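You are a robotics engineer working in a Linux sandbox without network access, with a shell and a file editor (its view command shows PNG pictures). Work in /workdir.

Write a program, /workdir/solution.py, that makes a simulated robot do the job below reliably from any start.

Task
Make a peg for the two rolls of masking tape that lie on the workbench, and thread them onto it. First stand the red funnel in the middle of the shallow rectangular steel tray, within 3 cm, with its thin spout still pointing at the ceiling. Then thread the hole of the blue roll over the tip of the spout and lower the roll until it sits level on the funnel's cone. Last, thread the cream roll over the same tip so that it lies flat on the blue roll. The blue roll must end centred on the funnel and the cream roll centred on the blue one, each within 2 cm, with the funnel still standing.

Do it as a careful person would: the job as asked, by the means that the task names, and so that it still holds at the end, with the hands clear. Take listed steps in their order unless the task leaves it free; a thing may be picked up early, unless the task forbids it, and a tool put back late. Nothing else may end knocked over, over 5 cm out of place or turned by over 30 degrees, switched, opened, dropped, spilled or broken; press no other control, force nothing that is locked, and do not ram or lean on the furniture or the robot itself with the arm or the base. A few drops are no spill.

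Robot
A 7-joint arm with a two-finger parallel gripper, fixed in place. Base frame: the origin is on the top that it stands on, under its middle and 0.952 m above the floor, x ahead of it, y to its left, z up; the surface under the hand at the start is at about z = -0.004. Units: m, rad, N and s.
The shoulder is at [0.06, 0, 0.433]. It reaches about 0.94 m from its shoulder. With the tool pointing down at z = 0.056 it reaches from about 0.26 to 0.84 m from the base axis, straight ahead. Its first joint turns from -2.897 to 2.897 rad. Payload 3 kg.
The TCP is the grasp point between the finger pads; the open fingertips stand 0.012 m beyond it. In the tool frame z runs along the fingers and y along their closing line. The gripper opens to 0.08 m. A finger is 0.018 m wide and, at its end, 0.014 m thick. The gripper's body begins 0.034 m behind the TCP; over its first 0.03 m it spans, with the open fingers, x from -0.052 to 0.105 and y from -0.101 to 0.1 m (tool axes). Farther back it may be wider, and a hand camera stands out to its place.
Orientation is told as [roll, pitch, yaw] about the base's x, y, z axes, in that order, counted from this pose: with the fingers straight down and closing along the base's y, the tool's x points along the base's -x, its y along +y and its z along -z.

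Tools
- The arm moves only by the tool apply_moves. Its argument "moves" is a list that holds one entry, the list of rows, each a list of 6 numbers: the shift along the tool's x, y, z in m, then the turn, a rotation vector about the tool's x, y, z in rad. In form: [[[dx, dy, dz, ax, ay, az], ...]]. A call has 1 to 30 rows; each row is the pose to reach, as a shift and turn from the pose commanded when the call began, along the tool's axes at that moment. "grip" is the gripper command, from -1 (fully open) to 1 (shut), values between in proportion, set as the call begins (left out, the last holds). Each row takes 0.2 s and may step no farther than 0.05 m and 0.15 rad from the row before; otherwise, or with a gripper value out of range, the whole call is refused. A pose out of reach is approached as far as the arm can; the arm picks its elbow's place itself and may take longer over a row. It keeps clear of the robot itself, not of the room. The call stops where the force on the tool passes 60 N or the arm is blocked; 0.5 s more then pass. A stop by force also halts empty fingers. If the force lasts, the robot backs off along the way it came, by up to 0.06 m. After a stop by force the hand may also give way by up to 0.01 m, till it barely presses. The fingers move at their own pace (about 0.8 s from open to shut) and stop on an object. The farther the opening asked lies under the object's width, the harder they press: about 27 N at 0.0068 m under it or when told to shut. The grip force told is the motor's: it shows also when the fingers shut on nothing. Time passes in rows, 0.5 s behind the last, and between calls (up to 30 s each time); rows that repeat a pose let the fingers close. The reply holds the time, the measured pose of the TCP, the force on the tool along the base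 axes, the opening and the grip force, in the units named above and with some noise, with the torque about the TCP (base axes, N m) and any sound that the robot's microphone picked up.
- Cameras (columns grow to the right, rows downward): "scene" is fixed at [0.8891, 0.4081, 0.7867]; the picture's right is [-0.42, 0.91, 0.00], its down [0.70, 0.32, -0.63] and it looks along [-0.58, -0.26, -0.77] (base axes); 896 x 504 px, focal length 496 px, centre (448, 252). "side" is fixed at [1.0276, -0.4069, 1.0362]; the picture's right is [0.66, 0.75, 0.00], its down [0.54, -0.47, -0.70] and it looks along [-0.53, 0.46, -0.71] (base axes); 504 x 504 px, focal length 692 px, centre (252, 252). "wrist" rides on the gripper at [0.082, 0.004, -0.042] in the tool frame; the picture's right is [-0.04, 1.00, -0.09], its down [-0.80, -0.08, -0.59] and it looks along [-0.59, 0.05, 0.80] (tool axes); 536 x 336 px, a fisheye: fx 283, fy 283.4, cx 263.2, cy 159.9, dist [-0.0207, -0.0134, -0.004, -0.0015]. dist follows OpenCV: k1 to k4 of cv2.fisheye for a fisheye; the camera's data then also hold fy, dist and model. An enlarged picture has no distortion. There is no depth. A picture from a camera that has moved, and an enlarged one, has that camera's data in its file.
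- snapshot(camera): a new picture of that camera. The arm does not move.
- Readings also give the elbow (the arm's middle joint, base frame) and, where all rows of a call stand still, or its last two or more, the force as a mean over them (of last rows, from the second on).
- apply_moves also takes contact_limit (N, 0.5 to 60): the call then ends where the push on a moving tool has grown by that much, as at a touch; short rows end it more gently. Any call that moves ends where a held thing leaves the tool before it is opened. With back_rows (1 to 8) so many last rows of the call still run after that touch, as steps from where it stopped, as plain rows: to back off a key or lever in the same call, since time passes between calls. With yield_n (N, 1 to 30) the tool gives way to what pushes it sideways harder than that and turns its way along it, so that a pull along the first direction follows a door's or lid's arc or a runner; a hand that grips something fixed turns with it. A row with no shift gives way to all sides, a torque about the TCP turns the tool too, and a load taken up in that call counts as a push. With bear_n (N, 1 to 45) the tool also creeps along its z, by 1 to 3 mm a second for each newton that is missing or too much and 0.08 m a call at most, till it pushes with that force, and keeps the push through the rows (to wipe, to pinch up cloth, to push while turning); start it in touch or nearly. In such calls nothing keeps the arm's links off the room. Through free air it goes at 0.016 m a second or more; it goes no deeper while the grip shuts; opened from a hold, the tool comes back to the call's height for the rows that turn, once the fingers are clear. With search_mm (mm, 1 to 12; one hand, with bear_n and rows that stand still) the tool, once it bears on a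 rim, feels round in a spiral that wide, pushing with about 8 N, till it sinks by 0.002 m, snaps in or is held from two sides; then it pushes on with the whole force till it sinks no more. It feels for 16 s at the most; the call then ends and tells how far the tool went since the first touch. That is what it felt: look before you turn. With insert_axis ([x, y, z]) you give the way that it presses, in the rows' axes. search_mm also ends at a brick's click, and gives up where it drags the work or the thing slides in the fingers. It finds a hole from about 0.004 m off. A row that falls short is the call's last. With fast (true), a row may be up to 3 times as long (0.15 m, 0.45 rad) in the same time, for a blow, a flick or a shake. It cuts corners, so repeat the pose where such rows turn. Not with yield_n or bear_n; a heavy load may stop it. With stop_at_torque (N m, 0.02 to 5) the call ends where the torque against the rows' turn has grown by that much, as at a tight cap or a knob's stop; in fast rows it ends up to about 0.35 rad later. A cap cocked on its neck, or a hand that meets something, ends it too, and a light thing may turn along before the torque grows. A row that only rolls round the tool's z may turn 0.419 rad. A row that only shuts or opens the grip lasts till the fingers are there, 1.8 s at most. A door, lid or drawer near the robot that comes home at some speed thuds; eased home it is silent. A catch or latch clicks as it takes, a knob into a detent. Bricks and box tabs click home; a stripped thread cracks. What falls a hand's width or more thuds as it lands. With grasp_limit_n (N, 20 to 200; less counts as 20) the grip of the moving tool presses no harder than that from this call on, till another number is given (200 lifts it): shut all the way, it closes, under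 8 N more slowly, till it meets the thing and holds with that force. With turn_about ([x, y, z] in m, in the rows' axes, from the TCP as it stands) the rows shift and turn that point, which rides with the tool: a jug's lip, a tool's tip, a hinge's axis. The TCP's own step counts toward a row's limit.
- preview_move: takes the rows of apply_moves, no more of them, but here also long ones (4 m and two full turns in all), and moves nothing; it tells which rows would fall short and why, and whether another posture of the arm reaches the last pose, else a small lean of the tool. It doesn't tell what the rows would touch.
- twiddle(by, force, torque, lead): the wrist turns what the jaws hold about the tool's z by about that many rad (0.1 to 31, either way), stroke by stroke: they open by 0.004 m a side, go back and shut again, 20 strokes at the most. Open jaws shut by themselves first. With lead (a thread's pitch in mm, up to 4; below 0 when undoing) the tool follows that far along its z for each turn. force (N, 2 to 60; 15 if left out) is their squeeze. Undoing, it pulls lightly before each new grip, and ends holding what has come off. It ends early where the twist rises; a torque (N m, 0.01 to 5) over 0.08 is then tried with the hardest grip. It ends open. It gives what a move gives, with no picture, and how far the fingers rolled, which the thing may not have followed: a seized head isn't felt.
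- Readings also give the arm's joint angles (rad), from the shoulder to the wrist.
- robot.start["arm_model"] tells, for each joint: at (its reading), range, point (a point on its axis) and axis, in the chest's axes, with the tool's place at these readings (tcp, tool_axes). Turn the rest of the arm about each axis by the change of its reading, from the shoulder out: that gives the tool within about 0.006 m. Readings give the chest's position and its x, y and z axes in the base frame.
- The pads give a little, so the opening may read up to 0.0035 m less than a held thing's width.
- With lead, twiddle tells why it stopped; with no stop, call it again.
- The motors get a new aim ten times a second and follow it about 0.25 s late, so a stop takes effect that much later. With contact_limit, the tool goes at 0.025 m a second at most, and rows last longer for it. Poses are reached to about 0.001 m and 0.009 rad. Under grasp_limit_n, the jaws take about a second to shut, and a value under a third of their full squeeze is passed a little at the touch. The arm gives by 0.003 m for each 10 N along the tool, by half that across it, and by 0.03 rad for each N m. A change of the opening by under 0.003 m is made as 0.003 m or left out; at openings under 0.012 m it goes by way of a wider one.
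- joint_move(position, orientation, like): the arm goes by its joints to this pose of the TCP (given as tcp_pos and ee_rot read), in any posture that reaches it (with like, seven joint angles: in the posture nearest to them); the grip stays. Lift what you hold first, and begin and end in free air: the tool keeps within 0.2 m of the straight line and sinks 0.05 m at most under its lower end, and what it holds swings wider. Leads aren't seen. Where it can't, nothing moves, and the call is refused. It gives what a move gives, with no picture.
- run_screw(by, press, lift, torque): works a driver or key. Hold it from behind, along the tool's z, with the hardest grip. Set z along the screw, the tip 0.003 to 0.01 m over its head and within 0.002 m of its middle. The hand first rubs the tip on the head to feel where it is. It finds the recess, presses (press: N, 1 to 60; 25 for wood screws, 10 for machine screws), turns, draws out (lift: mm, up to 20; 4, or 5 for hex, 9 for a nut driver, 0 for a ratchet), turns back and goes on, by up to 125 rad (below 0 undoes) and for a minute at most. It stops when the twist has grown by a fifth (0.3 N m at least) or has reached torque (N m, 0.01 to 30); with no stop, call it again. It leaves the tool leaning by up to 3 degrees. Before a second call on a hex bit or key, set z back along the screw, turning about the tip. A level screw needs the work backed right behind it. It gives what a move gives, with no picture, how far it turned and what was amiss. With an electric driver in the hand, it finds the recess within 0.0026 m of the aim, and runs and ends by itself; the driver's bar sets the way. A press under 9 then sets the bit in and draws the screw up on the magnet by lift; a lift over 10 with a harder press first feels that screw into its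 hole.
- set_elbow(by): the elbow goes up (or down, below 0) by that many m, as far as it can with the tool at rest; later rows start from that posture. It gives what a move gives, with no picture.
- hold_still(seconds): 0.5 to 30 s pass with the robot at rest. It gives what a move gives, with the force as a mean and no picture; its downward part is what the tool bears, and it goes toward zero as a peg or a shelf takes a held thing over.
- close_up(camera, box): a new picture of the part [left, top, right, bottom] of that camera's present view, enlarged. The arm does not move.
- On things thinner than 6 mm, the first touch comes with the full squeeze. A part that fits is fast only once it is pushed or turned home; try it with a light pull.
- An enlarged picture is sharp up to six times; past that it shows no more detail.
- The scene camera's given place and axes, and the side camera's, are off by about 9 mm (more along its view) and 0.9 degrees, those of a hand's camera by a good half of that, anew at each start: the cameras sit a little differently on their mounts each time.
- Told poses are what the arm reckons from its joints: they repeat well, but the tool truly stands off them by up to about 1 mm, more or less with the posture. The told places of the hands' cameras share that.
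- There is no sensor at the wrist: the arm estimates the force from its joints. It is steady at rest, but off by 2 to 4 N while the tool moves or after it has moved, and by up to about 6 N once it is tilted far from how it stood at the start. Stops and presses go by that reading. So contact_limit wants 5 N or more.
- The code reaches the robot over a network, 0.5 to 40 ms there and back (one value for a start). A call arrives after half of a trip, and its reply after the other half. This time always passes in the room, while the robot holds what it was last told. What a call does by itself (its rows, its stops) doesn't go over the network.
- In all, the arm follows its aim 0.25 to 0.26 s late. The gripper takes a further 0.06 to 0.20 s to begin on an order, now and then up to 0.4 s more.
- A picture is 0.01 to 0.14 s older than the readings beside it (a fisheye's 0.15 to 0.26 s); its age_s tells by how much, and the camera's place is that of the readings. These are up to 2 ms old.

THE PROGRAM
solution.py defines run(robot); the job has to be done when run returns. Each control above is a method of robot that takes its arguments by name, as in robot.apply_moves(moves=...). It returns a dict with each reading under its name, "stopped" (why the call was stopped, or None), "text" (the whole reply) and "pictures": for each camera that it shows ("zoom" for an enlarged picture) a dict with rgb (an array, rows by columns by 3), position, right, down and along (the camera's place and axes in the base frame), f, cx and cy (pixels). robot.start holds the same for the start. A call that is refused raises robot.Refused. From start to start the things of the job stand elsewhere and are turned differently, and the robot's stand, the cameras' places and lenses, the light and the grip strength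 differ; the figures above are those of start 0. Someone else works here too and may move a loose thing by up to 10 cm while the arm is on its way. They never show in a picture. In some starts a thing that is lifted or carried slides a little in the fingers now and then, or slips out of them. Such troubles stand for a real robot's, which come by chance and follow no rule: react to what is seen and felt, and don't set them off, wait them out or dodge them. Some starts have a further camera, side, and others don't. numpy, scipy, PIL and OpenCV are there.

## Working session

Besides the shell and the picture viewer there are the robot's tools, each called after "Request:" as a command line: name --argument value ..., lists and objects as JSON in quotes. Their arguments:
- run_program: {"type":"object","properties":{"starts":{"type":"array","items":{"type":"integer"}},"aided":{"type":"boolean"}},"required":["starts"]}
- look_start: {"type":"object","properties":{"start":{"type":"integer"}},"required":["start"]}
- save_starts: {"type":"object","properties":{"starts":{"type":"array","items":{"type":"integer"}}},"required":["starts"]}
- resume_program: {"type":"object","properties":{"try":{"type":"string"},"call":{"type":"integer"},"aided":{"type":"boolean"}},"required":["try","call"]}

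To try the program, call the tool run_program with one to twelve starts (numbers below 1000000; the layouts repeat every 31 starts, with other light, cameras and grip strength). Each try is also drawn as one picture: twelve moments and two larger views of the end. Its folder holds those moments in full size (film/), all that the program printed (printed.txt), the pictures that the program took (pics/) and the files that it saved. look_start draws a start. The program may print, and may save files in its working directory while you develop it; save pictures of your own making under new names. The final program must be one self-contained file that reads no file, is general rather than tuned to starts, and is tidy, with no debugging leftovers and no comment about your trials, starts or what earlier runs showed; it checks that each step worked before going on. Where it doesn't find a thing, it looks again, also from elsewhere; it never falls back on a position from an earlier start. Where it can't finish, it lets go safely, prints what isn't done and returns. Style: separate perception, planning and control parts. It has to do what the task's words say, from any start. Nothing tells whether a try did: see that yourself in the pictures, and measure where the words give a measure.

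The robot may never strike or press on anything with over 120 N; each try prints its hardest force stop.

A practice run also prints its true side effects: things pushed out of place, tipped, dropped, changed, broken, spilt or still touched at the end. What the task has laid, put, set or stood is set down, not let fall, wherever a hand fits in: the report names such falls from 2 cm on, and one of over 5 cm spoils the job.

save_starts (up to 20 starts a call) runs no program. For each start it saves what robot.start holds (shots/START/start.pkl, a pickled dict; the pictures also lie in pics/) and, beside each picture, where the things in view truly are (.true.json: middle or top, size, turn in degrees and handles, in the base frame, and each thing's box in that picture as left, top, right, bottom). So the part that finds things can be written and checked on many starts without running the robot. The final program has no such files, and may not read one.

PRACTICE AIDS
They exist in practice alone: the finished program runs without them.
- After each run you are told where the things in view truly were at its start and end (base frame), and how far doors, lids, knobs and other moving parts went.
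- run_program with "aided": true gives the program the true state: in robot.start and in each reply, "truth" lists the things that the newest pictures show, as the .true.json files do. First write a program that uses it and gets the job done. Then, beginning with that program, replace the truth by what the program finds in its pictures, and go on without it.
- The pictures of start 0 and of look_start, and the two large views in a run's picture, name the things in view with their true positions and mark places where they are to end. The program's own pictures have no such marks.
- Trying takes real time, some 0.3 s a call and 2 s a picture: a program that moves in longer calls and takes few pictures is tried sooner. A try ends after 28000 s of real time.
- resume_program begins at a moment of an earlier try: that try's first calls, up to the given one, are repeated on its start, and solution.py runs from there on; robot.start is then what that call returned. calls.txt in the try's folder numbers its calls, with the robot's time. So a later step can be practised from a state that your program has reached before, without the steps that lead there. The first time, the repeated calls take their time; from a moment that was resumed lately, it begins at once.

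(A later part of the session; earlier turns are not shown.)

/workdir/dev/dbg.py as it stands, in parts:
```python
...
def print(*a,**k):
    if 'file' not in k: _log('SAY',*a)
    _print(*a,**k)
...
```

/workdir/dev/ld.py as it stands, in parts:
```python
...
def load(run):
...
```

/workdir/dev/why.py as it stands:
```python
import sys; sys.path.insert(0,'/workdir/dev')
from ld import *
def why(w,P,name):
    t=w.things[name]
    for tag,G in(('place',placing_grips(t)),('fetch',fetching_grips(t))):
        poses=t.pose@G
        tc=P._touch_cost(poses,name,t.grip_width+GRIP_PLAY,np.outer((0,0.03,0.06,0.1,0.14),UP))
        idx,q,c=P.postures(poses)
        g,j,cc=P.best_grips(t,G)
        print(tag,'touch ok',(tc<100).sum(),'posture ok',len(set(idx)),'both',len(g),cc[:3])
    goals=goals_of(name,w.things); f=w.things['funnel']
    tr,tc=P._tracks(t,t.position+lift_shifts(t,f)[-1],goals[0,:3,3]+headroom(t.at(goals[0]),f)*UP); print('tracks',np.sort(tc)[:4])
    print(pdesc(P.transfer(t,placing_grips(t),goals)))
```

```bash
cd /workdir && cat dev/src/30_plan.py
```

```text
# ======================================================================================
# Planning: grips
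# ======================================================================================

# A roll is held by its wall with the hand leaning sideways this far, so that the spout passes
# in front of the palm while the back of the hand still clears the bench.
ROLL_LEAN = np.radians(50)
HEADINGS = np.radians(np.arange(0, 360, 15))
GRIP_PLAY = 0.016       # by how much the fingers are wider than a thing as they come down to it


def wall_grips(roll, lean, cant=0.0, outward=-0.001, height=0.0235):
    """Tool poses, in the roll's frame, with one finger in the hole and one outside.

    With a cant, the fingers point toward the roll's middle, which lengthens the arm's reach.
    """
    grips = []
    for heading, side in itertools.product(HEADINGS, (-1, 1)):
        axes = tool_axes(heading, lean)
        radial = side * axes[:, 1]
        wall = ((roll.radius + roll.hole) / 2 + outward) * radial + height * UP
        grips.append(pose_of(wall - 0.004 * np.sin(lean) * level(heading),
                             turn(cant * np.cross(UP, radial)) @ axes))
    return grips


def spout_grips(funnel, lean, depth=1.0, short=0.0, aside=0.0):
    """Tool poses, in the funnel's frame, on the spout and clear of its tip and of the cone.

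    With the tool aside, one wide open finger gets beyond the arm's reach and draws the spout in.
    """
    depth = min(depth, 0.034 / abs(np.cos(lean)) - 0.008, 0.424 * funnel.height - 0.02)
    return [pose_of(turn(heading * UP) @ (-short, aside, funnel.height - depth),
                    tool_axes(heading, lean)) for heading in HEADINGS]


def placing_grips(thing):
    """The grips by which a thing can be put in its place."""
    if isinstance(thing, Roll):
        return np.array(wall_grips(thing, ROLL_LEAN))
    return np.vstack([spout_grips(thing, lean) for lean in np.radians([20, 32, 45, 58])])


def fetching_grips(thing):
    """All grips that will do to bring a thing out of an awkward place or attitude."""
    if isinstance(thing, Roll):
        more = (wall_grips(thing, 0.0) + wall_grips(thing, ROLL_LEAN / 2)
                + wall_grips(thing, np.radians(60), height=thing.height)
                + wall_grips(thing, 0.0, np.radians(28), 0.005, thing.height + 0.002))
    elif thing.tilt > 1:
        more = np.vstack([spout_grips(thing, lean) for lean in np.radians([-62, 82, 92])])
    elif np.linalg.norm(thing.position + thing.height * thing.axis - SHOULDER) < FULL_REACH:
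        more = spout_grips(thing, np.radians(47), depth=0.012, short=0.005)
    else:
        more = np.vstack([spout_grips(thing, np.radians(62), depth=0.012, short=0.005, aside=aside)
                          for aside in (-0.03, 0.03)])
    return np.vstack([placing_grips(thing), more])


def levelling_touches(roll):
    """Tool poses, in a leaning roll's frame, with the shut fingertips on its highest part."""
    high = unit(UP - roll.axis[2] * roll.axis) * (roll.radius - 0.007) + roll.height * roll.axis
    return np.linalg.inv(roll.pose) @ np.array(
        [pose_of(roll.position + high - axes @ (-0.009, 0, 0.012), axes)
         for axes in (tool_axes(heading, ROLL_LEAN) for heading in HEADINGS)])


def closed_grip(thing, grip):
    """A grip once the pads have drawn the thing to the middle between them."""
    closing = unit(grip[:3, 1] * (1, 1, 0))
    aside = grip[:3, 3] @ closing
    wall = (thing.radius + thing.hole) / 2 - 0.001 if isinstance(thing, Roll) else 0.0
    return shifted(grip, (np.sign(aside) * wall - aside) * closing)


def opening_for(thing, grip):
    drawn = pose_gap(grip, closed_grip(thing, grip))[0]
    return thing.grip_width + GRIP_PLAY if drawn < GRIP_PLAY / 2 else FULL_OPENING


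def is_under_plate(thing):
    return plate_gap(thing.position) < thing.radius


def approach_direction(thing, poses):
    """The side from which the tool comes to its poses at a thing."""
    if is_under_plate(thing):
        return unit(0.1 * UP - poses[..., :3, 2])
    return thing.axis if thing.tilt < 1 else UP


# ======================================================================================
# Planning: goals
# ======================================================================================

STEPS = ("funnel", "blue", "cream")
BASES = {"funnel": "tray", "blue": "funnel", "cream": "blue"}
DIP = 0.017             # by how much the held side of a roll is the higher as it meets the cone
LIFT = 0.055
SAG = 0.015             # room under a carried thing, should it slide down in the fingers


def level_goals(place):
    return np.array([pose_of(place, turn(heading * UP)) for heading in HEADINGS])


def goals_of(name, things):
    """The poses, all at one place, in which a thing may end."""
    base = things[BASES[name]]
    if name == "funnel":        # its tab must point along the tray, or it would rest on the rim
        return np.array([pose_of(base.position + base.FLOOR * UP, turn((base.heading + off) * UP))
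                         for off in np.radians([0, -12, 12, 180, 168, 192])])
    rise = base.seat(things[name].hole) if name == "blue" else base.height
    return level_goals(base.position + rise * UP)


def is_in_place(name, things):
    thing, place = things[name], goals_of(name, things)[0, :3, 3]
    return (off_centre(thing, things[BASES[name]]) < (0.022 if name == "funnel" else 0.013)
            and abs(thing.position[2] - place[2]) < 0.008 and thing.tilt < np.radians(5))


def dipped(tool, place, hole):
    """A tool pose that holds a roll level at a place on the cone, with the held side raised.

    The finger in the hole would meet the cone before the roll does. So the far side of the hole
    goes to its seat first, and the held side follows when the fingers open.
    """
    toward = unit((tool[:3, 3] - place) * (1, 1, 0))
    return turned(tool, DIP / (2 * hole) * np.cross(toward, UP), place - hole * toward)


def in_the_way(name, world):
    """The rolls that lie on a thing or in its place, the highest first."""
    thing, place = world.things[name], goals_of(name, world.things)[0, :3, 3]
    if is_loaded_in_tray(thing, world):
        return []

    def overlaps(roll, middle):
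        gaps = np.linalg.norm((placed(roll.pose, roll.face()) - middle)[:, :2], axis=1)
        return gaps.min() < thing.radius + 0.004

    rolls = [other for other in world.others(name) if other.name in STEPS[STEPS.index(name):]
             and (overlaps(other, place) or overlaps(other, thing.position)
                  and other.position[2] > thing.position[2] + 0.003)]
    return [roll.name for roll in sorted(rolls, key=lambda roll: -roll.position[2])]


def is_threaded(thing, funnel):
    middle = funnel.local(thing.position + thing.height / 2 * thing.axis)
    return (isinstance(thing, Roll) and np.hypot(*middle[:2]) < thing.hole
            and 0 < middle[2] < funnel.height)


def is_loaded_in_tray(thing, world):
    """Whether the thing is the funnel, standing in the tray with a roll on it."""
    return (isinstance(thing, Funnel) and thing.tilt < 0.05
            and world.things["tray"].surrounds(thing.position)
            and any(is_threaded(other, thing) for other in world.others(thing.name)))


def headroom(thing, funnel):
    """How far a thing must rise from where it rests before it may go sideways."""
    if is_threaded(thing, funnel):
        return funnel.position[2] + funnel.height + 0.03 - thing.position[2]
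    return LIFT


def lift_shifts(thing, funnel):
    """The shifts by which a thing is taken up; from under the robot's plate it comes out first."""
    gap = plate_gap(thing.position)
    away = unit(plate_gap(thing.position + 0.001 * np.eye(3)) - gap)
    out = away * max(thing.radius + thing.TAB + 0.025 - gap, 0)
    return [0.012 * UP + out / 4, 0.03 * UP + out, headroom(thing, funnel) * UP + out]


def free_places(name, world):
    """Bare places on the bench where a thing can be put aside, the best first."""
    thing, tray = world.things[name], world.things["tray"]
    # Whatever lies between the robot's foot and places where things stood is on the bench.
    corners = [world.bench * UP, *world.first_places.values()]
    places = np.mean(list(itertools.combinations_with_replacement(corners, 8)), axis=1)
    disc = np.vstack([share * (thing.radius + 0.02) * SPOKES[::4] for share in (0.5, 1.0)])
    points = places[:, None] + disc + 0.015 * UP
    room = np.min([other.distance(points) for other in world.others(name)]
                  + [world.clutter.distance(points), stand_distance(points + 0.07 * UP),
                     box_distance(tray.local(points), 0.0, tray.size)], axis=(0, 2))
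    cost = (risk(room, 0.07, 0.005) + 6 * np.abs(np.hypot(*(places - SHOULDER).T[:2]) - 0.5)
            + np.linalg.norm(places - thing.position, axis=1) + brink_cost(places, world))
    while cost.min() < PROHIBITIVE:
        place = places[cost.argmin()]
        cost += (np.linalg.norm(places - place, axis=1) < 0.1) * PROHIBITIVE
        yield place


# ======================================================================================
# Planning: ways for the arm
# ======================================================================================

PROHIBITIVE = 100.0
TRAVEL_HEIGHT = 0.39


@dataclass
class Carry:
    """Tool poses from the grip to where the thing hangs over its goal."""
    cost: float
    grip: np.ndarray
    joints: np.ndarray
    path: np.ndarray
    end: np.ndarray


def risk(clearance, comfort, least):
    """A cost that grows as a clearance shrinks, and is prohibitive under the least."""
    return (3 * (np.maximum(comfort - clearance, 0) / (comfort - least)) ** 2
            + (clearance < least) * PROHIBITIVE)


def brink_cost(places, world):
    """Nearness to the bench's edge, where a thing that slips would fall to the floor."""
    return 2 * risk(world.outline.margin(places), 0.14, 0.0)


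def way_cost(costs):
    """The cost of ways from the costs of their steps."""
    worst = costs.max(axis=-1)
    return 0.5 * worst + 2 * costs.mean(axis=-1) + (worst > PROHIBITIVE / 2) * PROHIBITIVE


def box_edge_points(middle, half, spacing=0.008):
    corners = middle + half * np.array(list(itertools.product((-1, 1), repeat=3)))
    return np.vstack([np.linspace(a, b, 2 + int(np.linalg.norm(b - a) / spacing))
                      for a, b in itertools.combinations(corners, 2) if (a != b).sum() == 1])


class Planner:
    HEIGHTS = (0.0, 0.03, 0.12, 0.2, 0.28)                  # of a track, over the least
    BENDS = (0.0, 0.1, -0.1, 0.2, -0.2, 0.32, -0.32, 0.45, -0.45)
    SHARES = np.r_[np.zeros(4), np.linspace(0, 1, 20), np.ones(3)]      # of the way, at each step

    def __init__(self, world, limits, camera):
        """Camera is the hand camera's pose in the tool frame."""
        self.world, self.limits, self.camera = world, limits, camera
        self.failed_grips = []
        housing = camera[:3, 3] - 0.02 * camera[:3, 2]
        self.hand_balls = np.array(
            [(0, y, z, 0.021) for y in np.linspace(-0.083, 0.083, 6) for z in (-0.053, -0.092)]
            + [(0, y, -0.008, 0.02) for y in (-0.033, 0.033)]
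            + [(-0.039, 0, -0.066, 0.024), (*housing, 0.026), (0.05, 0, -0.086, 0.014),
               (0, 0.085, -0.115, 0.02), (-0.05, -0.05, -0.132, 0.028), (0, 0, -0.14, 0.05),
               (0, 0, -0.19, 0.05), (0, 0, -0.22, 0.055)])
        self.fittings = np.array([[(-0.041, 0, -0.066), (0.011, 0.016, 0.02)],
                                  [housing, (0.018, 0.018, 0.018)]])

    # ---- costs ----

    def postures(self, poses):
        """Postures that reach tool poses, as (index of the pose, joints, cost)."""
        seeds = np.array([(-0.8 * swivel, 0.4, swivel, 2.0, 0, 0.9, roll)
                          for swivel in (0, -0.6, 0.6) for roll in (-2.7, -0.8, 1.1)])
        index = np.repeat(np.arange(len(poses)), len(seeds))
        joints = np.tile(seeds, (len(poses), 1))
        joints[:, 0] += heading_of(poses[index, :3, 3] - 0.2 * poses[index, :3, 2] - SHOULDER)
        joints, miss = reach_for(np.clip(joints, *self.limits.T), poses[index], self.limits, 40)
        cost = self._posture_cost(joints, miss) + 0.2 * np.abs(joints[:, 2] * joints[:, 1])
        _, distinct = np.unique(np.c_[index, np.round(joints / 0.4)], axis=0, return_index=True)
        keep = distinct[cost[distinct] < PROHIBITIVE]
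        return index[keep], joints[keep], cost[keep]

    def _posture_cost(self, joints, miss):
        """Nearness to the joints' ends, to full stretch, to the stand and to the clutter."""
        spare = np.minimum(joints - self.limits[:, 0], self.limits[:, 1] - joints).min(axis=-1)
        cost = (risk(spare, 0.3, 0.03) + risk(joints[..., 3], 0.95, 0.49)
                + np.maximum(np.abs(joints[..., 4]) - 1.5, 0) + (miss > 0.002) * PROHIBITIVE)
        return cost + self._room_cost(*self._arm_balls(arm_frames(joints)))

    def _arm_balls(self, frames):
        wrist = placed(frames[..., 4, :, :], np.array(
            [(0, 0, 0), (0, 0.07, 0), (0, -0.07, 0), (0, 0.06, -0.1), (0, -0.06, -0.1),
             (0, 0, -0.2), (0, 0, -0.29), (0.08, 0, -0.38)]))
        hand = placed(frames[..., 7, :, :], self.hand_balls[:, :3])
        return np.concatenate([hand, wrist], axis=-2), np.r_[self.hand_balls[:, 3], [0.055] * 8]

    def _room_cost(self, middles, radii):
        cost = risk((stand_distance(middles) - radii).min(axis=-1), 0.04, 0.006)
        if self.world.clutter is not None:
            cost += risk((self.world.clutter.distance(middles) - radii).min(axis=-1), 0.06, 0.004)
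        return cost

    def _touch_cost(self, poses, name, opening, shifts):
        """Nearness of the hand to the bench and to the other things as it comes down to poses."""
        poses, first, back = np.unique(np.round(poses, 5) + 0.0, axis=0,
                                       return_index=True, return_inverse=True)
        rises = np.array([np.broadcast_to(shift, (len(back), 3))[first, None] for shift in shifts])
        boxes = np.vstack([hand_boxes(opening), self.fittings])
        points = placed(poses, np.vstack([box_edge_points(*box) for box in boxes])) + rises
        gaps = np.min([thing.distance(points) + 0.004 * isinstance(thing, Funnel)   # it gives way
                       for thing in self.world.others(name)], axis=0)
        balls = placed(poses, self.hand_balls[:, :3]) + rises
        cost = (risk(gaps.min(axis=(0, 2)), 0.012, 0.001)
                + risk(points[0, ..., 2].min(axis=-1) - self.world.bench, 0.005, 0.0)
                + self._room_cost(balls, self.hand_balls[:, 3]).max(axis=0))
        return cost[back.ravel()]

    def _trace(self, joints, paths):
        """The postures along paths of tool poses, and the cost of each of them."""
        trail, misses = [], []
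        for step in range(paths.shape[1]):
            joints, miss = reach_for(joints, paths[:, step], self.limits, 3)
            trail.append(joints)
            misses.append(miss)
        trail = np.stack(trail, axis=1)
        return trail, self._posture_cost(trail, np.stack(misses, axis=1))

    # ---- looking and leaving ----

    def lookout(self, target, aside, height):
        """A high tool pose and posture from which the hand's camera sees a place."""
        outward = unit((target - SHOULDER) * (1, 1, 0))
        for swing, farthest in ((0.8, 0.58), (0.5, 0.54), (0.2, 0.48)):
            radius = np.clip((target - SHOULDER) @ outward, 0.85 - farthest, farthest)
            eye = (SHOULDER * (1, 1, 0) + radius * outward - aside * np.cross(UP, outward)
                   + height * UP)
            along = unit(target - eye)
            right = unit(np.cross(level(heading_of(outward) + np.sign(aside) * swing), along))
            axes = np.column_stack([right, np.cross(along, right), along]) @ turn((-0.1, 0, 0))
            pose = pose_of(eye, axes) @ np.linalg.inv(self.camera)
            _, joints, cost = self.postures(pose[None])
            if len(cost) and cost.min() < 2:
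                return pose, joints[cost.argmin()]
        return None

    def way_up(self, pose, joints, straight):
        """Tool poses from a pose up to the travelling height, and the posture there."""
        outward = unit((pose[:3, 3] - SHOULDER) * (1, 1, 0))
        rise = max(TRAVEL_HEIGHT - pose[2, 3], 0.0)
        knee = shifted(pose, min(straight, rise) * UP)
        asides = np.array([0.0, 0.07, -0.07, 0.14, -0.14, 0.21, -0.21])
        paths = np.array([[between(pose, knee, share) for share in np.linspace(0.25, 1, 4)]
                          + [between(knee, shifted(pose, rise * UP + aside * outward), share)
                             for share in np.linspace(0.1, 1, 10)] for aside in asides])
        trail, cost = self._trace(np.tile(joints, (len(paths), 1)), paths)
        best = np.argmin(cost.mean(axis=1) + cost[:, -1] + np.abs(asides))
        return [knee, paths[best, -1]], trail[best, -1]

    # ---- taking and carrying ----

    def best_grips(self, thing, grips):
        """Those of the grips that the arm can take, with postures and costs, the best first."""
        poses = thing.pose @ grips
        lowest = 0.025 if is_threaded(thing, self.world.things["funnel"]) else 0.0
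        shifts = [back * approach_direction(thing, poses) + rise * UP
                  for back, rise in ((lowest, 0), (0.03, 0), (0.06, 0), (0.06, 0.04), (0.06, 0.08))]
        touch = self._touch_cost(poses, thing.name, thing.grip_width + GRIP_PLAY, shifts)
        for pose in self.failed_grips:
            touch += [3.0 * np.less(pose_gap(pose, other), (0.04, 0.4)).all() for other in poses]
        touch += 40 * grips[:, :2, 3] @ -thing.pose[2, :2] + 2 * np.sin(thing.tilt)     # high side
        usable = np.flatnonzero(touch < PROHIBITIVE)
        if not len(usable):
            return [], [], []
        index, joints, cost = self.postures(poses[usable])
        cost += touch[usable[index]]
        order = np.argsort(cost)[:100]
        return grips[usable[index[order]]], joints[order], cost[order]

    def transfer(self, thing, grips, goals):
        """The best way to take a resting thing by one of the grips to one of the goals."""
        grips, joints, cost = self.best_grips(thing, grips)
        return self._best_carry(thing, grips, joints, cost, goals) if len(grips) else None

    def carry_on(self, thing, tool, joints, goals):
        """The best way to one of the goals for a thing that has been lifted."""
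        grip = np.linalg.inv(thing.pose) @ tool
        return self._best_carry(thing, grip[None], joints[None], np.zeros(1), goals, lifted=True)

    def _best_carry(self, thing, grips, joints, start_cost, goals, lifted=False):
        """Try grips, goals and tracks in the order of their costs apart, till none can win."""
        funnel = self.world.things["funnel"]
        start = thing.position + (0 if lifted else lift_shifts(thing, funnel)[-1])
        hover = headroom(thing.at(goals[0]), funnel)
        tracks, track_cost = self._tracks(thing, start, goals[0, :3, 3] + hover * UP)
        ends = goals[None] @ grips[:, None]
        wrists = ends[..., :3, 3] - LINKS[-1, 2] * ends[..., :3, 2]
        end_cost = risk(0.8 - np.linalg.norm(wrists - SHOULDER, axis=-1), 0.08, 0.0)
        end_cost += self._touch_cost(ends.reshape(-1, 4, 4), thing.name, thing.grip_width,
                                     np.outer((0.025, 0.06, hover), UP)).reshape(end_cost.shape)
        twists = wrap(heading_of(goals[:, :3, 0]) - heading_of(levelled(thing, start)[:3, 0]))
        twists = np.stack([twists, twists - 2 * np.pi * np.sign(twists)], axis=-1)
        bounds = ((start_cost[:, None] + end_cost)[:, :, None, None]
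                  + 0.1 * twists[:, :, None] ** 2 + track_cost)
        order = np.argsort(bounds, axis=None)
        ranks = np.arange(6000)
        ranks = ranks + ranks ** 3 // 3_000_000         # ever sparser among the poorer ones
        best = None
        for batch in np.array_split(order[ranks[ranks < len(order)]], 40):
            if bounds.flat[batch[0]] > (best.cost - 0.3 if best else PROHIBITIVE):
                break
            grip, goal, twist, track = np.unravel_index(batch, bounds.shape)
            paths = self._routes(thing, tracks[track], twists[goal, twist]) @ grips[grip, None]
            cost = bounds.flat[batch] + self._arm_cost(thing, paths, joints[grip], hover)
            k = cost.argmin()
            if cost[k] < (best.cost if best else PROHIBITIVE):
                best = Carry(cost[k], grips[grip[k]], joints[grip[k]], paths[k],
                             ends[grip[k], goal[k]])
        return best

    def _tracks(self, thing, start, end):
        """Ways for a thing (up to a height, along a bent line, and down) and their costs."""
        heights, bends = np.array(list(itertools.product(self.HEIGHTS, self.BENDS))).T
        vias = (start + end) / 2 + bends[:, None] * unit(np.cross(UP, end - start))
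        s = self.SHARES[:, None]
        tracks = (1 - s) ** 2 * start + 2 * s * (1 - s) * vias[:, None] + s ** 2 * end
        cruise = self.world.bench + LIFT + heights[:, None]
        for place in (start, end):
            beyond = np.linalg.norm((tracks - place)[..., :2], axis=-1) - 0.1
            cruise = np.maximum(cruise, place[2] - 2 * np.maximum(beyond, 0))
        cruise = np.maximum(cruise, start[2] * (thing.tilt > 0.3))
        steps = np.arange(len(s))
        risen, sunk = np.minimum(steps / 4, 1), np.maximum(1 - steps[::-1] / 3, 0)
        tracks[..., 2] = (start[2] + risen * (cruise - start[2])) * (1 - sunk) + sunk * end[2]
        rims = np.vstack([thing.radius * SPOKES[::4] + z * UP for z in (-SAG, 0.026)])
        points = tracks[:, :, None] + rims
        points[..., 2] -= thing.radius * np.sin(thing.tilt) * (1 - s)
        # A thing that stands tight against something needs its full margin only once it is away.
        room = self.world.clutter.distance(points[0, 0]).min() - 0.008
        gone = np.linalg.norm((tracks - start)[..., :2], axis=-1, keepdims=True)
        margins = np.minimum(room + 0.3 * gone, thing.TAB)
        cost = (self._room_cost(points, margins) + self._passing_cost(thing, points, 0.0)
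                + brink_cost(tracks, self.world))
        return tracks, way_cost(cost) + 10 * heights + 2.5 * np.abs(bends)

    def _routes(self, thing, tracks, twists):
        """Poses of a thing that is set upright and twisted as it goes along tracks."""
        s = self.SHARES[:, None]
        swing = turn_between(thing.pose[:3, :3], levelled(thing, thing.position)[:3, :3])
        routes = np.tile(np.eye(4), tracks.shape[:2] + (1, 1))
        routes[..., :3, 3] = tracks
        routes[..., :3, :3] = (turn(twists[:, None, None] * s * UP)
                               @ turn(np.minimum(1.4 * s, 1) * swing) @ thing.pose[:3, :3])
        return routes

    def _passing_cost(self, thing, middles, radii):
        """Nearness of moving balls to the bench and to the things other than the carried one."""
        gaps = np.min([other.distance(middles) for other in self.world.others(thing.name)]
                      + [middles[..., 2] - self.world.bench], axis=0)
        return risk((gaps - radii).min(axis=-1), 0.02, 0.003) / 2

    def _arm_cost(self, thing, paths, joints, hover):
        descent = np.repeat(paths[:, -1:], 3, axis=1)
        descent[:, :, 2, 3] -= hover * np.array([0.35, 0.7, 1.0])
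        trail, cost = self._trace(joints, np.hstack([paths, descent]))
        cost[:, :paths.shape[1]] += self._passing_cost(
            thing, placed(paths, self.hand_balls[:, :3]), self.hand_balls[:, 3])
        leap = np.abs(np.diff(trail, axis=1)).max(axis=(1, 2))
        return way_cost(cost) + 5 * np.maximum(leap - 0.3, 0)
```

```bash
cd /workdir && python3 - <<'E'
import glob,json,os,cv2,numpy as np
d='runs/034_start159'
calls=[l.split() for l in open(d+'/calls.txt') if l[0].isdigit()]
snaps=[(int(c[0]),float(c[1])) for c in calls if c[3]=='snapshot']
pics=sorted(p for p in glob.glob(d+'/pics/*.png') if '/000_' not in p)
print(len(snaps),len(pics))
ims=[]
for (c,t),p in zip(snaps,pics):
    if 214<t<251:
        j=json.load(open(p[:-4]+'.json')); print(c,t,p,np.round(j['position'],3))
        im=cv2.imread(p); cv2.putText(im,'%.0f s'%t,(10,25),0,0.8,(0,255,255),2); ims.append(im)
cv2.imwrite('/tmp/s159.png',np.vstack([np.hstack(ims[:3]),np.hstack(ims[3:6])]))
E
```

```text
106 106
175 215.4 runs/034_start159/pics/203_wrist.png [ 0.585 -0.145  0.45 ]
179 221.4 runs/034_start159/pics/208_wrist.png [0.496 0.326 0.45 ]
184 231.0 runs/034_start159/pics/214_wrist.png [ 0.864 -0.078  0.193]
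188 235.4 runs/034_start159/pics/218_wrist.png [ 0.863 -0.077  0.122]
194 244.7 runs/034_start159/pics/225_wrist.png [ 0.633 -0.255  0.45 ]
198 250.8 runs/034_start159/pics/229_wrist.png [0.647 0.225 0.451]
```

View /tmp/s159.png

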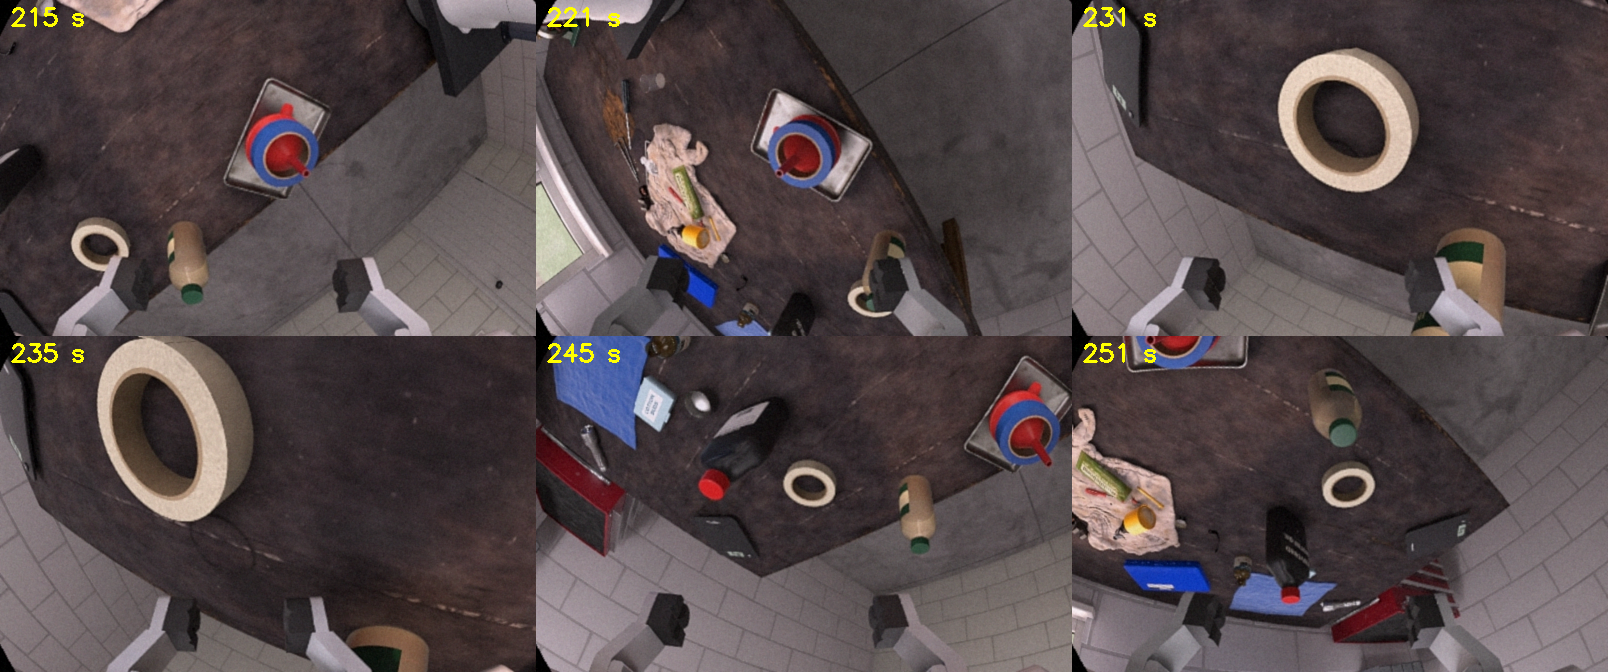

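```bash
cd /workdir; cat dev/t_mc.py; cat dev/ld.py
```

```text
import sys; sys.path.insert(0,'dev')
from why import *
rng=np.random.default_rng(int(sys.argv[1])); N=int(sys.argv[2]); n=0; bad=0
def first(r):
    d,V,w,P=load(r); w.things={k:th(x) for k,x in d['plans'][0].items()}; return w,P
for r in sys.argv[3:]:
    w,P=first(r)
    for name in ('tray',)+STEPS:
        t0=w.things[name]; step='funnel' if name=='tray' else name
        for a in rng.uniform(0,7)+np.arange(N)*2*np.pi/N:
            t=t0.at(shifted(t0.pose,rng.uniform(0.05,0.1)*level(np.array(a))))
            pts=placed(t.pose,np.vstack([t.radius*SPOKES+0.005*UP,t.face()])) if name!='tray' else placed(t.pose,t.edges(UP,t.size)[:,0])
            if min([o.distance(pts).min() for o in w.others(name)]+[stand_distance(pts).min(),w.clutter.distance(pts).min()])<0.003: continue
            w.things[name]=t; n+=1; saved=dict(w.things)
            for s in (STEPS if name=='tray' else [step]):
                u=w.things[s]; goals=goals_of(s,w.things)
                p=P.transfer(u,placing_grips(u),goals); how='direct'
                if p is None or plate_gap(u.position)<0.02:
                    how='relay'; p=None
                    for place in itertools.islice(free_places(s,w),4):
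                        p=P.transfer(u,fetching_grips(u),level_goals(place))
                        if p:
                            v=w.things[s]=u.at(p.end@np.linalg.inv(p.grip))
                            if P.transfer(v,placing_grips(v),goals) is None: p=None; how='relay2'
                            break
                if p is None: bad+=1; print(r,name,s,t0.position[:2],'->',t.position[:2],f'r {np.hypot(*(t.position-SHOULDER)[:2]):.3f} plate {plate_gap(t.position):.3f} clutter {w.clutter.distance(pts).min():.3f}',how,flush=True)
                if p:
                    tr=(p.path@np.linalg.inv(p.grip))[:,:3,3]; m=w.outline.margin(tr)
                    if m.min()<min(m[0],m[-1],0.07)-0.01: print(r,name,s,'EDGE',m[0].round(2),m.min().round(2),m[-1].round(2),how,flush=True)
                w.things[s]=u.at(goals[0])
            w.things=saved
        w.things[name]=t0
        if name!='tray': w.things[name]=t0.at(goals_of(name,w.things)[0])
print('n',n,'bad',bad)
import sys,pickle,time,json,glob; sys.path.insert(0,'/workdir/dev')
import lib
from lib import *
np.set_printoptions(precision=3,suppress=True,linewidth=200)
def th(x):
    t=object.__new__(getattr(lib,x[0])); t.__dict__.update(x[1]); return t
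def load(run):
    d=pickle.load(open(glob.glob(f'/workdir/runs/{run}*/dbg.pkl')[0] if '_' not in run else f'/workdir/runs/{run}/dbg.pkl','rb'))
    V=[]
    for x in d['views']:
        v=object.__new__(View); v.__dict__.update(x); v.rgb=v.rgb.astype(np.float32); V.append(v)
    w=World(); w.bench=d['bench']; w.mount=d['mount']; w.things={k:th(x) for k,x in d['things'].items()}
    w.clutter=Clutter(w.bench); w.lost=set()
    if d.get('plans'): w.first_places={k:th(x).position for k,x in d['plans'][0].items()}
    if d['points'] is not None: w.clutter.points=d['points']; w.clutter.views=[V[i] for i in d['cviews']]
    for i in d["cviews"] or []: w.outline.add(V[i:i+3],w._plan_view(V[i]).points)
    return d,V,w,Planner(w,d['limits'],d['camera'])
def cmap(w,name='/tmp/map.png',things=None):
    c=w.clutter; c.distance(np.zeros((1,3))); F=c._field
    tops=(F<0.001).sum(-1); im=cv2.applyColorMap(np.clip(tops*8,0,255).astype(np.uint8),cv2.COLORMAP_JET); im[tops==0]=40
    im[(tops==0)&(np.abs(F[...,25]-0.075)<1e-6)]=90
    k=5; im=cv2.resize(im,None,fx=k,fy=k,interpolation=cv2.INTER_NEAREST)
    px=lambda p:(int((p[1]-c.corner[1])/c.CELL*k+k/2),int((p[0]-c.corner[0])/c.CELL*k+k/2))
    for p in c.points[::2]: im[px(p)[::-1]]=255
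    for t in (things or w.things).values(): cv2.circle(im,px(t.position),int(t.radius/c.CELL*k),(0,255,0),1)
    cv2.rectangle(im,px(PLATE[0]-PLATE[1]),px(PLATE[0]+PLATE[1]),(255,0,255),1)
    im=im[450:,150:-150]
    if name: cv2.imwrite(name,im)
    return im
def pdesc(r): return None if r is None else f"cost {r.cost:.2f} head {np.degrees(heading_of(r.path[0][:3,0])):.0f}->{np.degrees(heading_of(r.end[:3,0])):.0f} lean {np.degrees(np.arccos(-r.end[2,2])):.0f} zmid {r.path[10,2,3]:.2f} q {r.joints.round(1)}"
```

Request:
run_program --starts '[82,83,84,85,86,87,88,89,90,91,92]'

```text
start 82: the program ran to its end; ended at 339 s after 265 calls; force stops 0; side effects: none; picture: runs/035_start82/film.png
truly, at the start (base frame, m): funnel middle [0.637, 0.522, 0.058], turned -65.0 degrees; drip tray top [0.497, 0.378, -0.002], turned 54.0 degrees; masking tape middle [0.238, 0.311, 0.006], turned 32.0 degrees; masking tape middle [0.148, 0.139, 0.006], turned -59.0 degrees; jointing paste tube middle [0.121, 0.599, 0.007], turned 25.0 degrees; steel drip tray middle [0.497, 0.378, 0.003], turned 54.0 degrees; yellow spout middle [0.033, 0.524, -0.001], turned 8.0 degrees; yellow oil can middle [-0.007, 0.588, 0.025], turned 151.0 degrees; red screwdriver middle [0.067, 0.625, 0.0], turned -151.0 degrees; oily rag middle [0.053, 0.644, -0.004], its own corners [[0.054, 0.452, -0.006], [0.29, 0.656, -0.006], [-0.048, 0.83, -0.006], [-0.151, 0.559, -0.005]], 100% lying open; small screw middle [0.049, 0.65, -0.002], turned -52.0 degrees; black pump head middle [-0.011, 0.619, 0.02], turned 151.0 degrees; oil can trigger middle [-0.02, 0.654, 0.047], turned to -0.0 degrees (shut 0.0, open 12.0)
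truly, at the end (base frame, m): funnel middle [0.491, 0.372, 0.062], turned -140.0 degrees; drip tray top [0.497, 0.378, -0.002], turned 54.0 degrees; masking tape middle [0.499, 0.379, 0.044], turned 40.0 degrees; masking tape middle [0.499, 0.377, 0.07], turned -77.0 degrees; steel drip tray middle [0.497, 0.378, 0.003], turned 54.0 degrees
truly, parts that move: oil can trigger turns from 0 (shut) to 12 (open) degrees: -0 at the start, -0 to -0 on the way, -0 at the end; vice jaw slides from 0 (shut) to 83 (open) mm: 0 at the start, 0 to 0 on the way, 0 at the end; vice screw bar turns from 0 (shut) to 200 (open) degrees: 0 at the start, 0 to 0 on the way, 0 at the end; pump outlet turns from 0 (shut) to 4 (open) degrees: -0 at the start, -0 to -0 on the way, -0 at the end
funnel: it is no longer where it was
Done: both rolls are on the funnel.

start 83: the program ran to its end; ended at 241 s after 197 calls; force stops 0; side effects: none; picture: runs/035_start83/film.png
truly, at the start (base frame, m): funnel middle [0.752, 0.452, 0.064], turned 17.0 degrees; drip tray top [0.606, 0.238, 0.003], turned 12.0 degrees; masking tape middle [0.314, 0.105, 0.012], turned 9.0 degrees; masking tape middle [0.425, -0.044, 0.012], turned -168.0 degrees; steel drip tray middle [0.606, 0.238, 0.008], turned 12.0 degrees; jointing paste tube middle [0.337, 0.479, 0.012], turned 28.0 degrees; yellow spout middle [0.25, 0.399, 0.004], turned 11.0 degrees; yellow oil can middle [0.207, 0.462, 0.03], turned 153.0 degrees; red screwdriver middle [0.281, 0.503, 0.005], turned -148.0 degrees; metal bottle cap middle [0.152, 0.363, 0.007], turned 46.0 degrees; oily rag middle [0.266, 0.522, 0.001], its own corners [[0.275, 0.326, -0.001], [0.507, 0.545, -0.001], [0.155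, 0.708, -0.001], [0.061, 0.426, -0.001]], 100% lying open; small screw middle [0.261, 0.528, 0.003], turned -49.0 degrees; black pump head middle [0.201, 0.494, 0.025], turned 153.0 degrees
truly, at the end (base frame, m): funnel middle [0.606, 0.237, 0.069], turned 21.0 degrees; drip tray top [0.606, 0.238, 0.003], turned 12.0 degrees; masking tape middle [0.595, 0.234, 0.052], turned 10.0 degrees; masking tape middle [0.595, 0.232, 0.078], turned -167.0 degrees; green bottle cap middle [0.694, 0.644, 0.157], turned 73.0 degrees; steel drip tray middle [0.606, 0.238, 0.008], turned 12.0 degrees; machine oil bottle middle [0.694, 0.644, 0.081], turned 73.0 degrees; jointing paste tube middle [0.337, 0.479, 0.012], turned 28.0 degrees
truly, parts that move: oil can trigger turns from 0 (shut) to 12 (open) degrees: -0 at the start, -0 to -0 on the way, -0 at the end
Done: both rolls are on the funnel.

start 84: the program ran to its end; ended at 236 s after 194 calls; force stops 0; side effects: none; picture: runs/035_start84/film.png
truly, at the start (base frame, m): funnel middle [0.192, -0.18, 0.066], turned 9.0 degrees; drip tray top [0.41, -0.316, 0.004], turned -155.0 degrees; masking tape middle [0.512, -0.522, 0.013], turned 137.0 degrees; masking tape middle [0.737, -0.534, 0.013], turned 106.0 degrees; steel drip tray middle [0.41, -0.316, 0.009], turned -155.0 degrees
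truly, at the end (base frame, m): funnel middle [0.419, -0.321, 0.07], turned 9.0 degrees; drip tray top [0.41, -0.316, 0.004], turned -155.0 degrees; masking tape middle [0.408, -0.322, 0.052], turned 129.0 degrees; masking tape middle [0.408, -0.321, 0.078], turned 14.0 degrees; steel drip tray middle [0.41, -0.316, 0.009], turned -155.0 degrees
Done: both rolls are on the funnel.

start 85: the program ran to its end; ended at 246 s after 195 calls; force stops 0; side effects: none; picture: runs/035_start85/film.png
truly, at the start (base frame, m): funnel middle [0.129, -0.227, 0.058], turned -175.0 degrees; drip tray top [0.354, -0.317, -0.005], turned -129.0 degrees; masking tape middle [0.512, -0.562, 0.004], turned 170.0 degrees; masking tape middle [0.683, -0.491, 0.004], turned 110.0 degrees; measuring beaker middle [-0.012, -0.294, 0.017], turned 122.0 degrees; cross-head screwdriver middle [-0.13, -0.448, 0.003], turned -102.0 degrees; crumpled tissue middle [-0.06, -0.547, 0.0], its own corners [[-0.017, -0.544, -0.007], [-0.05, -0.521, -0.007], [-0.111, -0.533, -0.007], [-0.041, -0.574, -0.007]], 91% lying open; thickest hex key middle [-0.062, -0.55, -0.005], turned -129.0 degrees; black cover plate middle [-0.11, -0.497, -0.008], turned 139.0 degrees; jointing paste tube middle [0.117, -0.571, 0.005], turned 120.0 degrees; red screwdriver middle [0.095, -0.629, -0.002], turned -38.0 degrees; thinnest hex key middle [-0.025, -0.635, -0.005], turned -146.0 degrees; pricker wire middle [-0.135, -0.582, -0.009], turned 139.0 degrees; oily rag middle [0.076, -0.645, -0.007], its own corners [[0.274, -0.627, -0.008], [0.043, -0.402, -0.008], [-0.106, -0.765, -0.008], [0.182, -0.848, -0.008]], 100% lying open; half-moon shaft key middle [-0.147, -0.591, -0.008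], turned 99.0 degrees; thin hex key middle [-0.197, -0.561, -0.006], turned -28.0 degrees
truly, at the end (base frame, m): funnel middle [0.354, -0.329, 0.062], turned -145.0 degrees; drip tray top [0.355, -0.318, -0.005], turned -129.0 degrees; masking tape middle [0.363, -0.323, 0.044], turned 153.0 degrees; masking tape middle [0.361, -0.319, 0.07], turned 52.0 degrees; steel drip tray middle [0.355, -0.318, 0.001], turned -129.0 degrees
Done: both rolls are on the funnel.

start 86: the program ran to its end; ended at 253 s after 193 calls; force stops 0; side effects: none; picture: runs/035_start86/film.png
truly, at the start (base frame, m): funnel middle [0.784, 0.482, 0.057], turned -46.0 degrees; drip tray top [0.739, 0.193, -0.005], turned -111.0 degrees; masking tape middle [0.266, 0.013, 0.004], turned -140.0 degrees; masking tape middle [0.424, 0.104, 0.004], turned 24.0 degrees; oil can trigger middle [0.236, 0.495, 0.046], turned to -0.0 degrees (shut 0.0, open 12.0); black pump head middle [0.244, 0.46, 0.018], turned 147.0 degrees; yellow oil can middle [0.247, 0.428, 0.023], turned 147.0 degrees; pump outlet middle [0.23, 0.527, 0.026], turned to -0.0 degrees (shut 0.0, open 4.0); cotton bud middle [0.163, 0.454, -0.005], turned -22.0 degrees; oily rag middle [0.31, 0.483, -0.006], its own corners [[0.304, 0.288, -0.008], [0.551, 0.487, -0.008], [0.214, 0.675, -0.008], [0.1, 0.404, -0.008]], 100% lying open; yellow spout middle [0.285, 0.362, -0.003], turned 6.0 degrees; red screwdriver middle [0.323, 0.463, -0.002], turned -151.0 degrees; metal bottle cap middle [0.185, 0.334, -0.001], turned 42.0 degrees; jointing paste tube middle [0.377, 0.435, 0.005], turned 23.0 degrees; thinnest hex key middle [0.331, 0.581, -0.005], turned 126.0 degrees; socket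 case latch middle [0.045, 0.527, 0.005], turned to 0.0 degrees (shut 0.0, open 80.0)
truly, at the end (base frame, m): funnel middle [0.735, 0.183, 0.061], turned -98.0 degrees; drip tray top [0.739, 0.192, -0.005], turned -111.0 degrees; masking tape middle [0.737, 0.194, 0.043], turned -68.0 degrees; masking tape middle [0.738, 0.194, 0.069], turned 10.0 degrees; steel drip tray middle [0.739, 0.192, 0.001], turned -111.0 degrees
truly, parts that move: oil can trigger turns from 0 (shut) to 12 (open) degrees: -0 at the start, -0 to -0 on the way, -0 at the end; pump outlet turns from 0 (shut) to 4 (open) degrees: -0 at the start, -0 to -0 on the way, -0 at the end; socket case latch turns from 0 (shut) to 80 (open) degrees: 0 at the start, 0 to 0 on the way, 0 at the end
Done: both rolls are on the funnel.

start 87: the program ran to its end; ended at 254 s after 198 calls; force stops 0; side effects: none; picture: runs/035_start87/film.png
truly, at the start (base frame, m): funnel middle [0.644, 0.438, 0.057], turned 83.0 degrees; drip tray top [0.518, 0.184, -0.004], turned 37.0 degrees; masking tape middle [0.277, 0.056, 0.005], turned 155.0 degrees; masking tape middle [0.186, -0.249, 0.005], turned 17.0 degrees; oil can trigger middle [0.128, 0.457, 0.046], turned to -0.0 degrees (shut 0.0, open 12.0); jointing paste tube middle [0.271, 0.408, 0.006], turned 28.0 degrees; red screwdriver middle [0.216, 0.432, -0.001], turned -146.0 degrees; black pump head middle [0.138, 0.423, 0.019], turned 155.0 degrees; pump outlet middle [0.119, 0.488, 0.027], turned to -0.0 degrees (shut 0.0, open 4.0); yellow oil can middle [0.145, 0.391, 0.024], turned 155.0 degrees; oily rag middle [0.202, 0.451, -0.005], its own corners [[0.212, 0.258, -0.007], [0.438, 0.473, -0.007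], [0.092, 0.632, -0.007], [0.001, 0.356, -0.007]], 100% lying open; thinnest hex key middle [0.215, 0.548, -0.004], turned 124.0 degrees; crumpled tissue middle [0.302, 0.578, 0.001], its own corners [[0.302, 0.537, -0.006], [0.326, 0.568, -0.006], [0.317, 0.628, -0.006], [0.274, 0.562, -0.006]], 91% lying open; yellow spout middle [0.187, 0.33, -0.002], turned 11.0 degrees; thickest hex key middle [0.299, 0.581, -0.004], turned 138.0 degrees; black tube cap middle [0.194, 0.634, 0.002], turned 46.0 degrees
truly, at the end (base frame, m): funnel middle [0.528, 0.183, 0.061], turned 43.0 degrees; drip tray top [0.518, 0.184, -0.004], turned 37.0 degrees; masking tape middle [0.521, 0.176, 0.044], turned 170.0 degrees; masking tape middle [0.522, 0.176, 0.07], turned 34.0 degrees; lid middle [0.371, -0.107, 0.163], turned -65.0 degrees; penetrating oil can middle [0.371, -0.107, 0.083], turned -65.0 degrees; steel drip tray middle [0.518, 0.184, 0.001], turned 37.0 degrees
truly, parts that move: oil can trigger turns from 0 (shut) to 12 (open) degrees: -0 at the start, -0 to -0 on the way, -0 at the end; pump outlet turns from 0 (shut) to 4 (open) degrees: -0 at the start, -0 to -0 on the way, -0 at the end; bench scale tare button slides from 0 (shut) to 2 (open) mm: -0 at the start, -0 to -0 on the way, -0 at the end
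Done: both rolls are on the funnel.

start 88: the program ran to its end; ended at 247 s after 195 calls; force stops 0; side effects: none; picture: runs/035_start88/film.png
truly, at the start (base frame, m): funnel middle [0.161, 0.81, 0.058], turned -34.0 degrees; drip tray top [0.202, 0.517, -0.003], turned -6.0 degrees; masking tape middle [0.28, 0.272, 0.006], turned 156.0 degrees; masking tape middle [0.297, 0.078, 0.006], turned -22.0 degrees; lid middle [0.319, -0.094, 0.234], turned -11.0 degrees; deionised water bottle middle [0.319, -0.094, 0.117], turned -11.0 degrees
truly, at the end (base frame, m): funnel middle [0.202, 0.507, 0.063], turned -21.0 degrees; drip tray top [0.202, 0.517, -0.003], turned -6.0 degrees; masking tape middle [0.192, 0.511, 0.044], turned 159.0 degrees; masking tape middle [0.193, 0.511, 0.07], turned -22.0 degrees; steel drip tray middle [0.202, 0.517, 0.002], turned -6.0 degrees
Done: both rolls are on the funnel.

start 89: the program ran to its end; ended at 243 s after 198 calls; force stops 0; side effects: none; picture: runs/035_start89/film.png
truly, at the start (base frame, m): funnel middle [0.889, -0.045, 0.058], turned -64.0 degrees; drip tray top [0.575, -0.119, -0.003], turned 178.0 degrees; masking tape middle [0.264, 0.092, 0.006], turned -96.0 degrees; masking tape middle [0.398, 0.079, 0.006], turned 73.0 degrees; lid middle [0.324, -0.064, 0.223], turned -167.0 degrees; deionised water bottle middle [0.324, -0.064, 0.111], turned -167.0 degrees; steel drip tray middle [0.575, -0.119, 0.002], turned 178.0 degrees; green bottle cap middle [0.745, 0.089, 0.157], turned 52.0 degrees
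truly, at the end (base frame, m): funnel middle [0.589, -0.128, 0.062], turned -13.0 degrees; drip tray top [0.575, -0.119, -0.003], turned 178.0 degrees; masking tape middle [0.579, -0.126, 0.045], turned -69.0 degrees; masking tape middle [0.577, -0.125, 0.071], turned 73.0 degrees; green bottle cap middle [0.745, 0.089, 0.157], turned 52.0 degrees; machine oil bottle middle [0.745, 0.089, 0.078], turned 52.0 degrees; lid middle [0.324, -0.064, 0.223], turned -167.0 degrees; steel drip tray middle [0.575, -0.119, 0.002], turned 178.0 degrees
truly, parts that move: oil can trigger turns from 0 (shut) to 12 (open) degrees: -0 at the start, -0 to -0 on the way, -0 at the end
Done: both rolls are on the funnel.

start 90: the program ran to its end; ended at 243 s after 197 calls; force stops 0; side effects: none; picture: runs/035_start90/film.png
truly, at the start (base frame, m): funnel middle [0.608, -0.621, 0.064], turned -49.0 degrees; drip tray top [0.408, -0.381, 0.004], turned -7.0 degrees; masking tape middle [0.257, -0.105, 0.013], turned 51.0 degrees; masking tape middle [0.094, -0.175, 0.013], turned 150.0 degrees; steel drip tray middle [0.408, -0.381, 0.009], turned -7.0 degrees; jointing paste tube middle [0.599, -0.159, 0.013], turned -68.0 degrees
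truly, at the end (base frame, m): funnel middle [0.406, -0.392, 0.068], turned -20.0 degrees; drip tray top [0.408, -0.381, 0.004], turned -7.0 degrees; masking tape middle [0.397, -0.389, 0.052], turned 50.0 degrees; masking tape middle [0.399, -0.389, 0.078], turned 122.0 degrees; steel drip tray middle [0.408, -0.381, 0.009], turned -7.0 degrees
truly, parts that move: oil can trigger turns from 0 (shut) to 12 (open) degrees: -0 at the start, -0 to -0 on the way, -0 at the end
Done: both rolls are on the funnel.

start 91: the program ran to its end; ended at 241 s after 194 calls; force stops 0; side effects: none; picture: runs/035_start91/film.png
truly, at the start (base frame, m): funnel middle [0.609, 0.501, 0.06], turned 30.0 degrees; drip tray top [0.487, 0.277, 0.003], turned 103.0 degrees; masking tape middle [0.425, 0.063, 0.011], turned -122.0 degrees; masking tape middle [0.292, -0.029, 0.011], turned -162.0 degrees; jointing paste tube middle [0.284, 0.454, 0.012], turned 31.0 degrees; yellow spout middle [0.208, 0.376, 0.005], turned 14.0 degrees; yellow oil can middle [0.165, 0.432, 0.029], turned 159.0 degrees; steel drip tray middle [0.487, 0.277, 0.008], turned 103.0 degrees; red screwdriver middle [0.231, 0.474, 0.006], turned -130.0 degrees; oil can trigger middle [0.147, 0.492, 0.05], turned to -0.0 degrees (shut 0.0, open 12.0); black pump head middle [0.158, 0.461, 0.024], turned 159.0 degrees; small screw middle [0.211, 0.495, 0.003], turned -47.0 degrees; oily rag middle [0.216, 0.49, 0.001], its own corners [[0.235, 0.31, 0.0], [0.437, 0.524, 0.0], [0.104, 0.655, 0.0], [0.033, 0.391, 0.0]], 100% lying open; metal bottle cap middle [0.12, 0.338, 0.007], turned 49.0 degrees; pump outlet middle [0.137, 0.521, 0.032], turned to -0.0 degrees (shut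 0.0, open 4.0); crumpled tissue middle [0.304, 0.616, 0.007], its own corners [[0.306, 0.577, 0.001], [0.327, 0.607, 0.001], [0.316, 0.663, 0.0], [0.278, 0.599, 0.001]], 91% lying open
truly, at the end (base frame, m): funnel middle [0.484, 0.276, 0.064], turned 88.0 degrees; drip tray top [0.487, 0.277, 0.003], turned 103.0 degrees; masking tape middle [0.483, 0.266, 0.047], turned -122.0 degrees; masking tape middle [0.481, 0.264, 0.071], turned -164.0 degrees; steel drip tray middle [0.487, 0.277, 0.008], turned 103.0 degrees
truly, parts that move: oil can trigger turns from 0 (shut) to 12 (open) degrees: -0 at the start, -0 to -0 on the way, -0 at the end; pump outlet turns from 0 (shut) to 4 (open) degrees: -0 at the start, -0 to -0 on the way, -0 at the end; bench scale tare button slides from 0 (shut) to 2 (open) mm: -0 at the start, -0 to -0 on the way, -0 at the end
Done: both rolls are on the funnel.

start 92: the program ran to its end; ended at 239 s after 195 calls; force stops 0; side effects: none; picture: runs/035_start92/film.png
truly, at the start (base frame, m): funnel middle [0.707, 0.536, 0.059], turned -86.0 degrees; drip tray top [0.518, 0.343, -0.003], turned 67.0 degrees; masking tape middle [0.258, 0.337, 0.006], turned 42.0 degrees; masking tape middle [0.247, 0.154, 0.006], turned -36.0 degrees; lid middle [0.527, 0.684, 0.238], turned -125.0 degrees; jointing paste tube middle [0.19, 0.59, 0.007], turned 22.0 degrees; yellow spout middle [0.096, 0.519, -0.001], turned 5.0 degrees; yellow oil can middle [0.06, 0.586, 0.025], turned 147.0 degrees; red screwdriver middle [0.137, 0.619, 0.0], turned -139.0 degrees; deionised water bottle middle [0.527, 0.684, 0.119], turned -125.0 degrees; oil can trigger middle [0.05, 0.654, 0.047], turned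 to -0.0 degrees (shut 0.0, open 12.0); black pump head middle [0.057, 0.618, 0.02], turned 147.0 degrees; oily rag middle [0.124, 0.64, -0.005], its own corners [[0.113, 0.444, -0.006], [0.366, 0.637, -0.006], [0.033, 0.835, -0.006], [-0.089, 0.566, -0.006]], 100% lying open
truly, at the end (base frame, m): funnel middle [0.52, 0.34, 0.063], turned -107.0 degrees; drip tray top [0.518, 0.343, -0.003], turned 67.0 degrees; masking tape middle [0.523, 0.35, 0.044], turned 43.0 degrees; masking tape middle [0.522, 0.35, 0.071], turned -36.0 degrees; steel drip tray middle [0.518, 0.343, 0.002], turned 67.0 degrees
truly, parts that move: oil can trigger turns from 0 (shut) to 12 (open) degrees: -0 at the start, -0 to -0 on the way, -0 at the end; pump outlet turns from 0 (shut) to 4 (open) degrees: -0 at the start, -0 to -0 on the way, -0 at the end
Done: both rolls are on the funnel.
```

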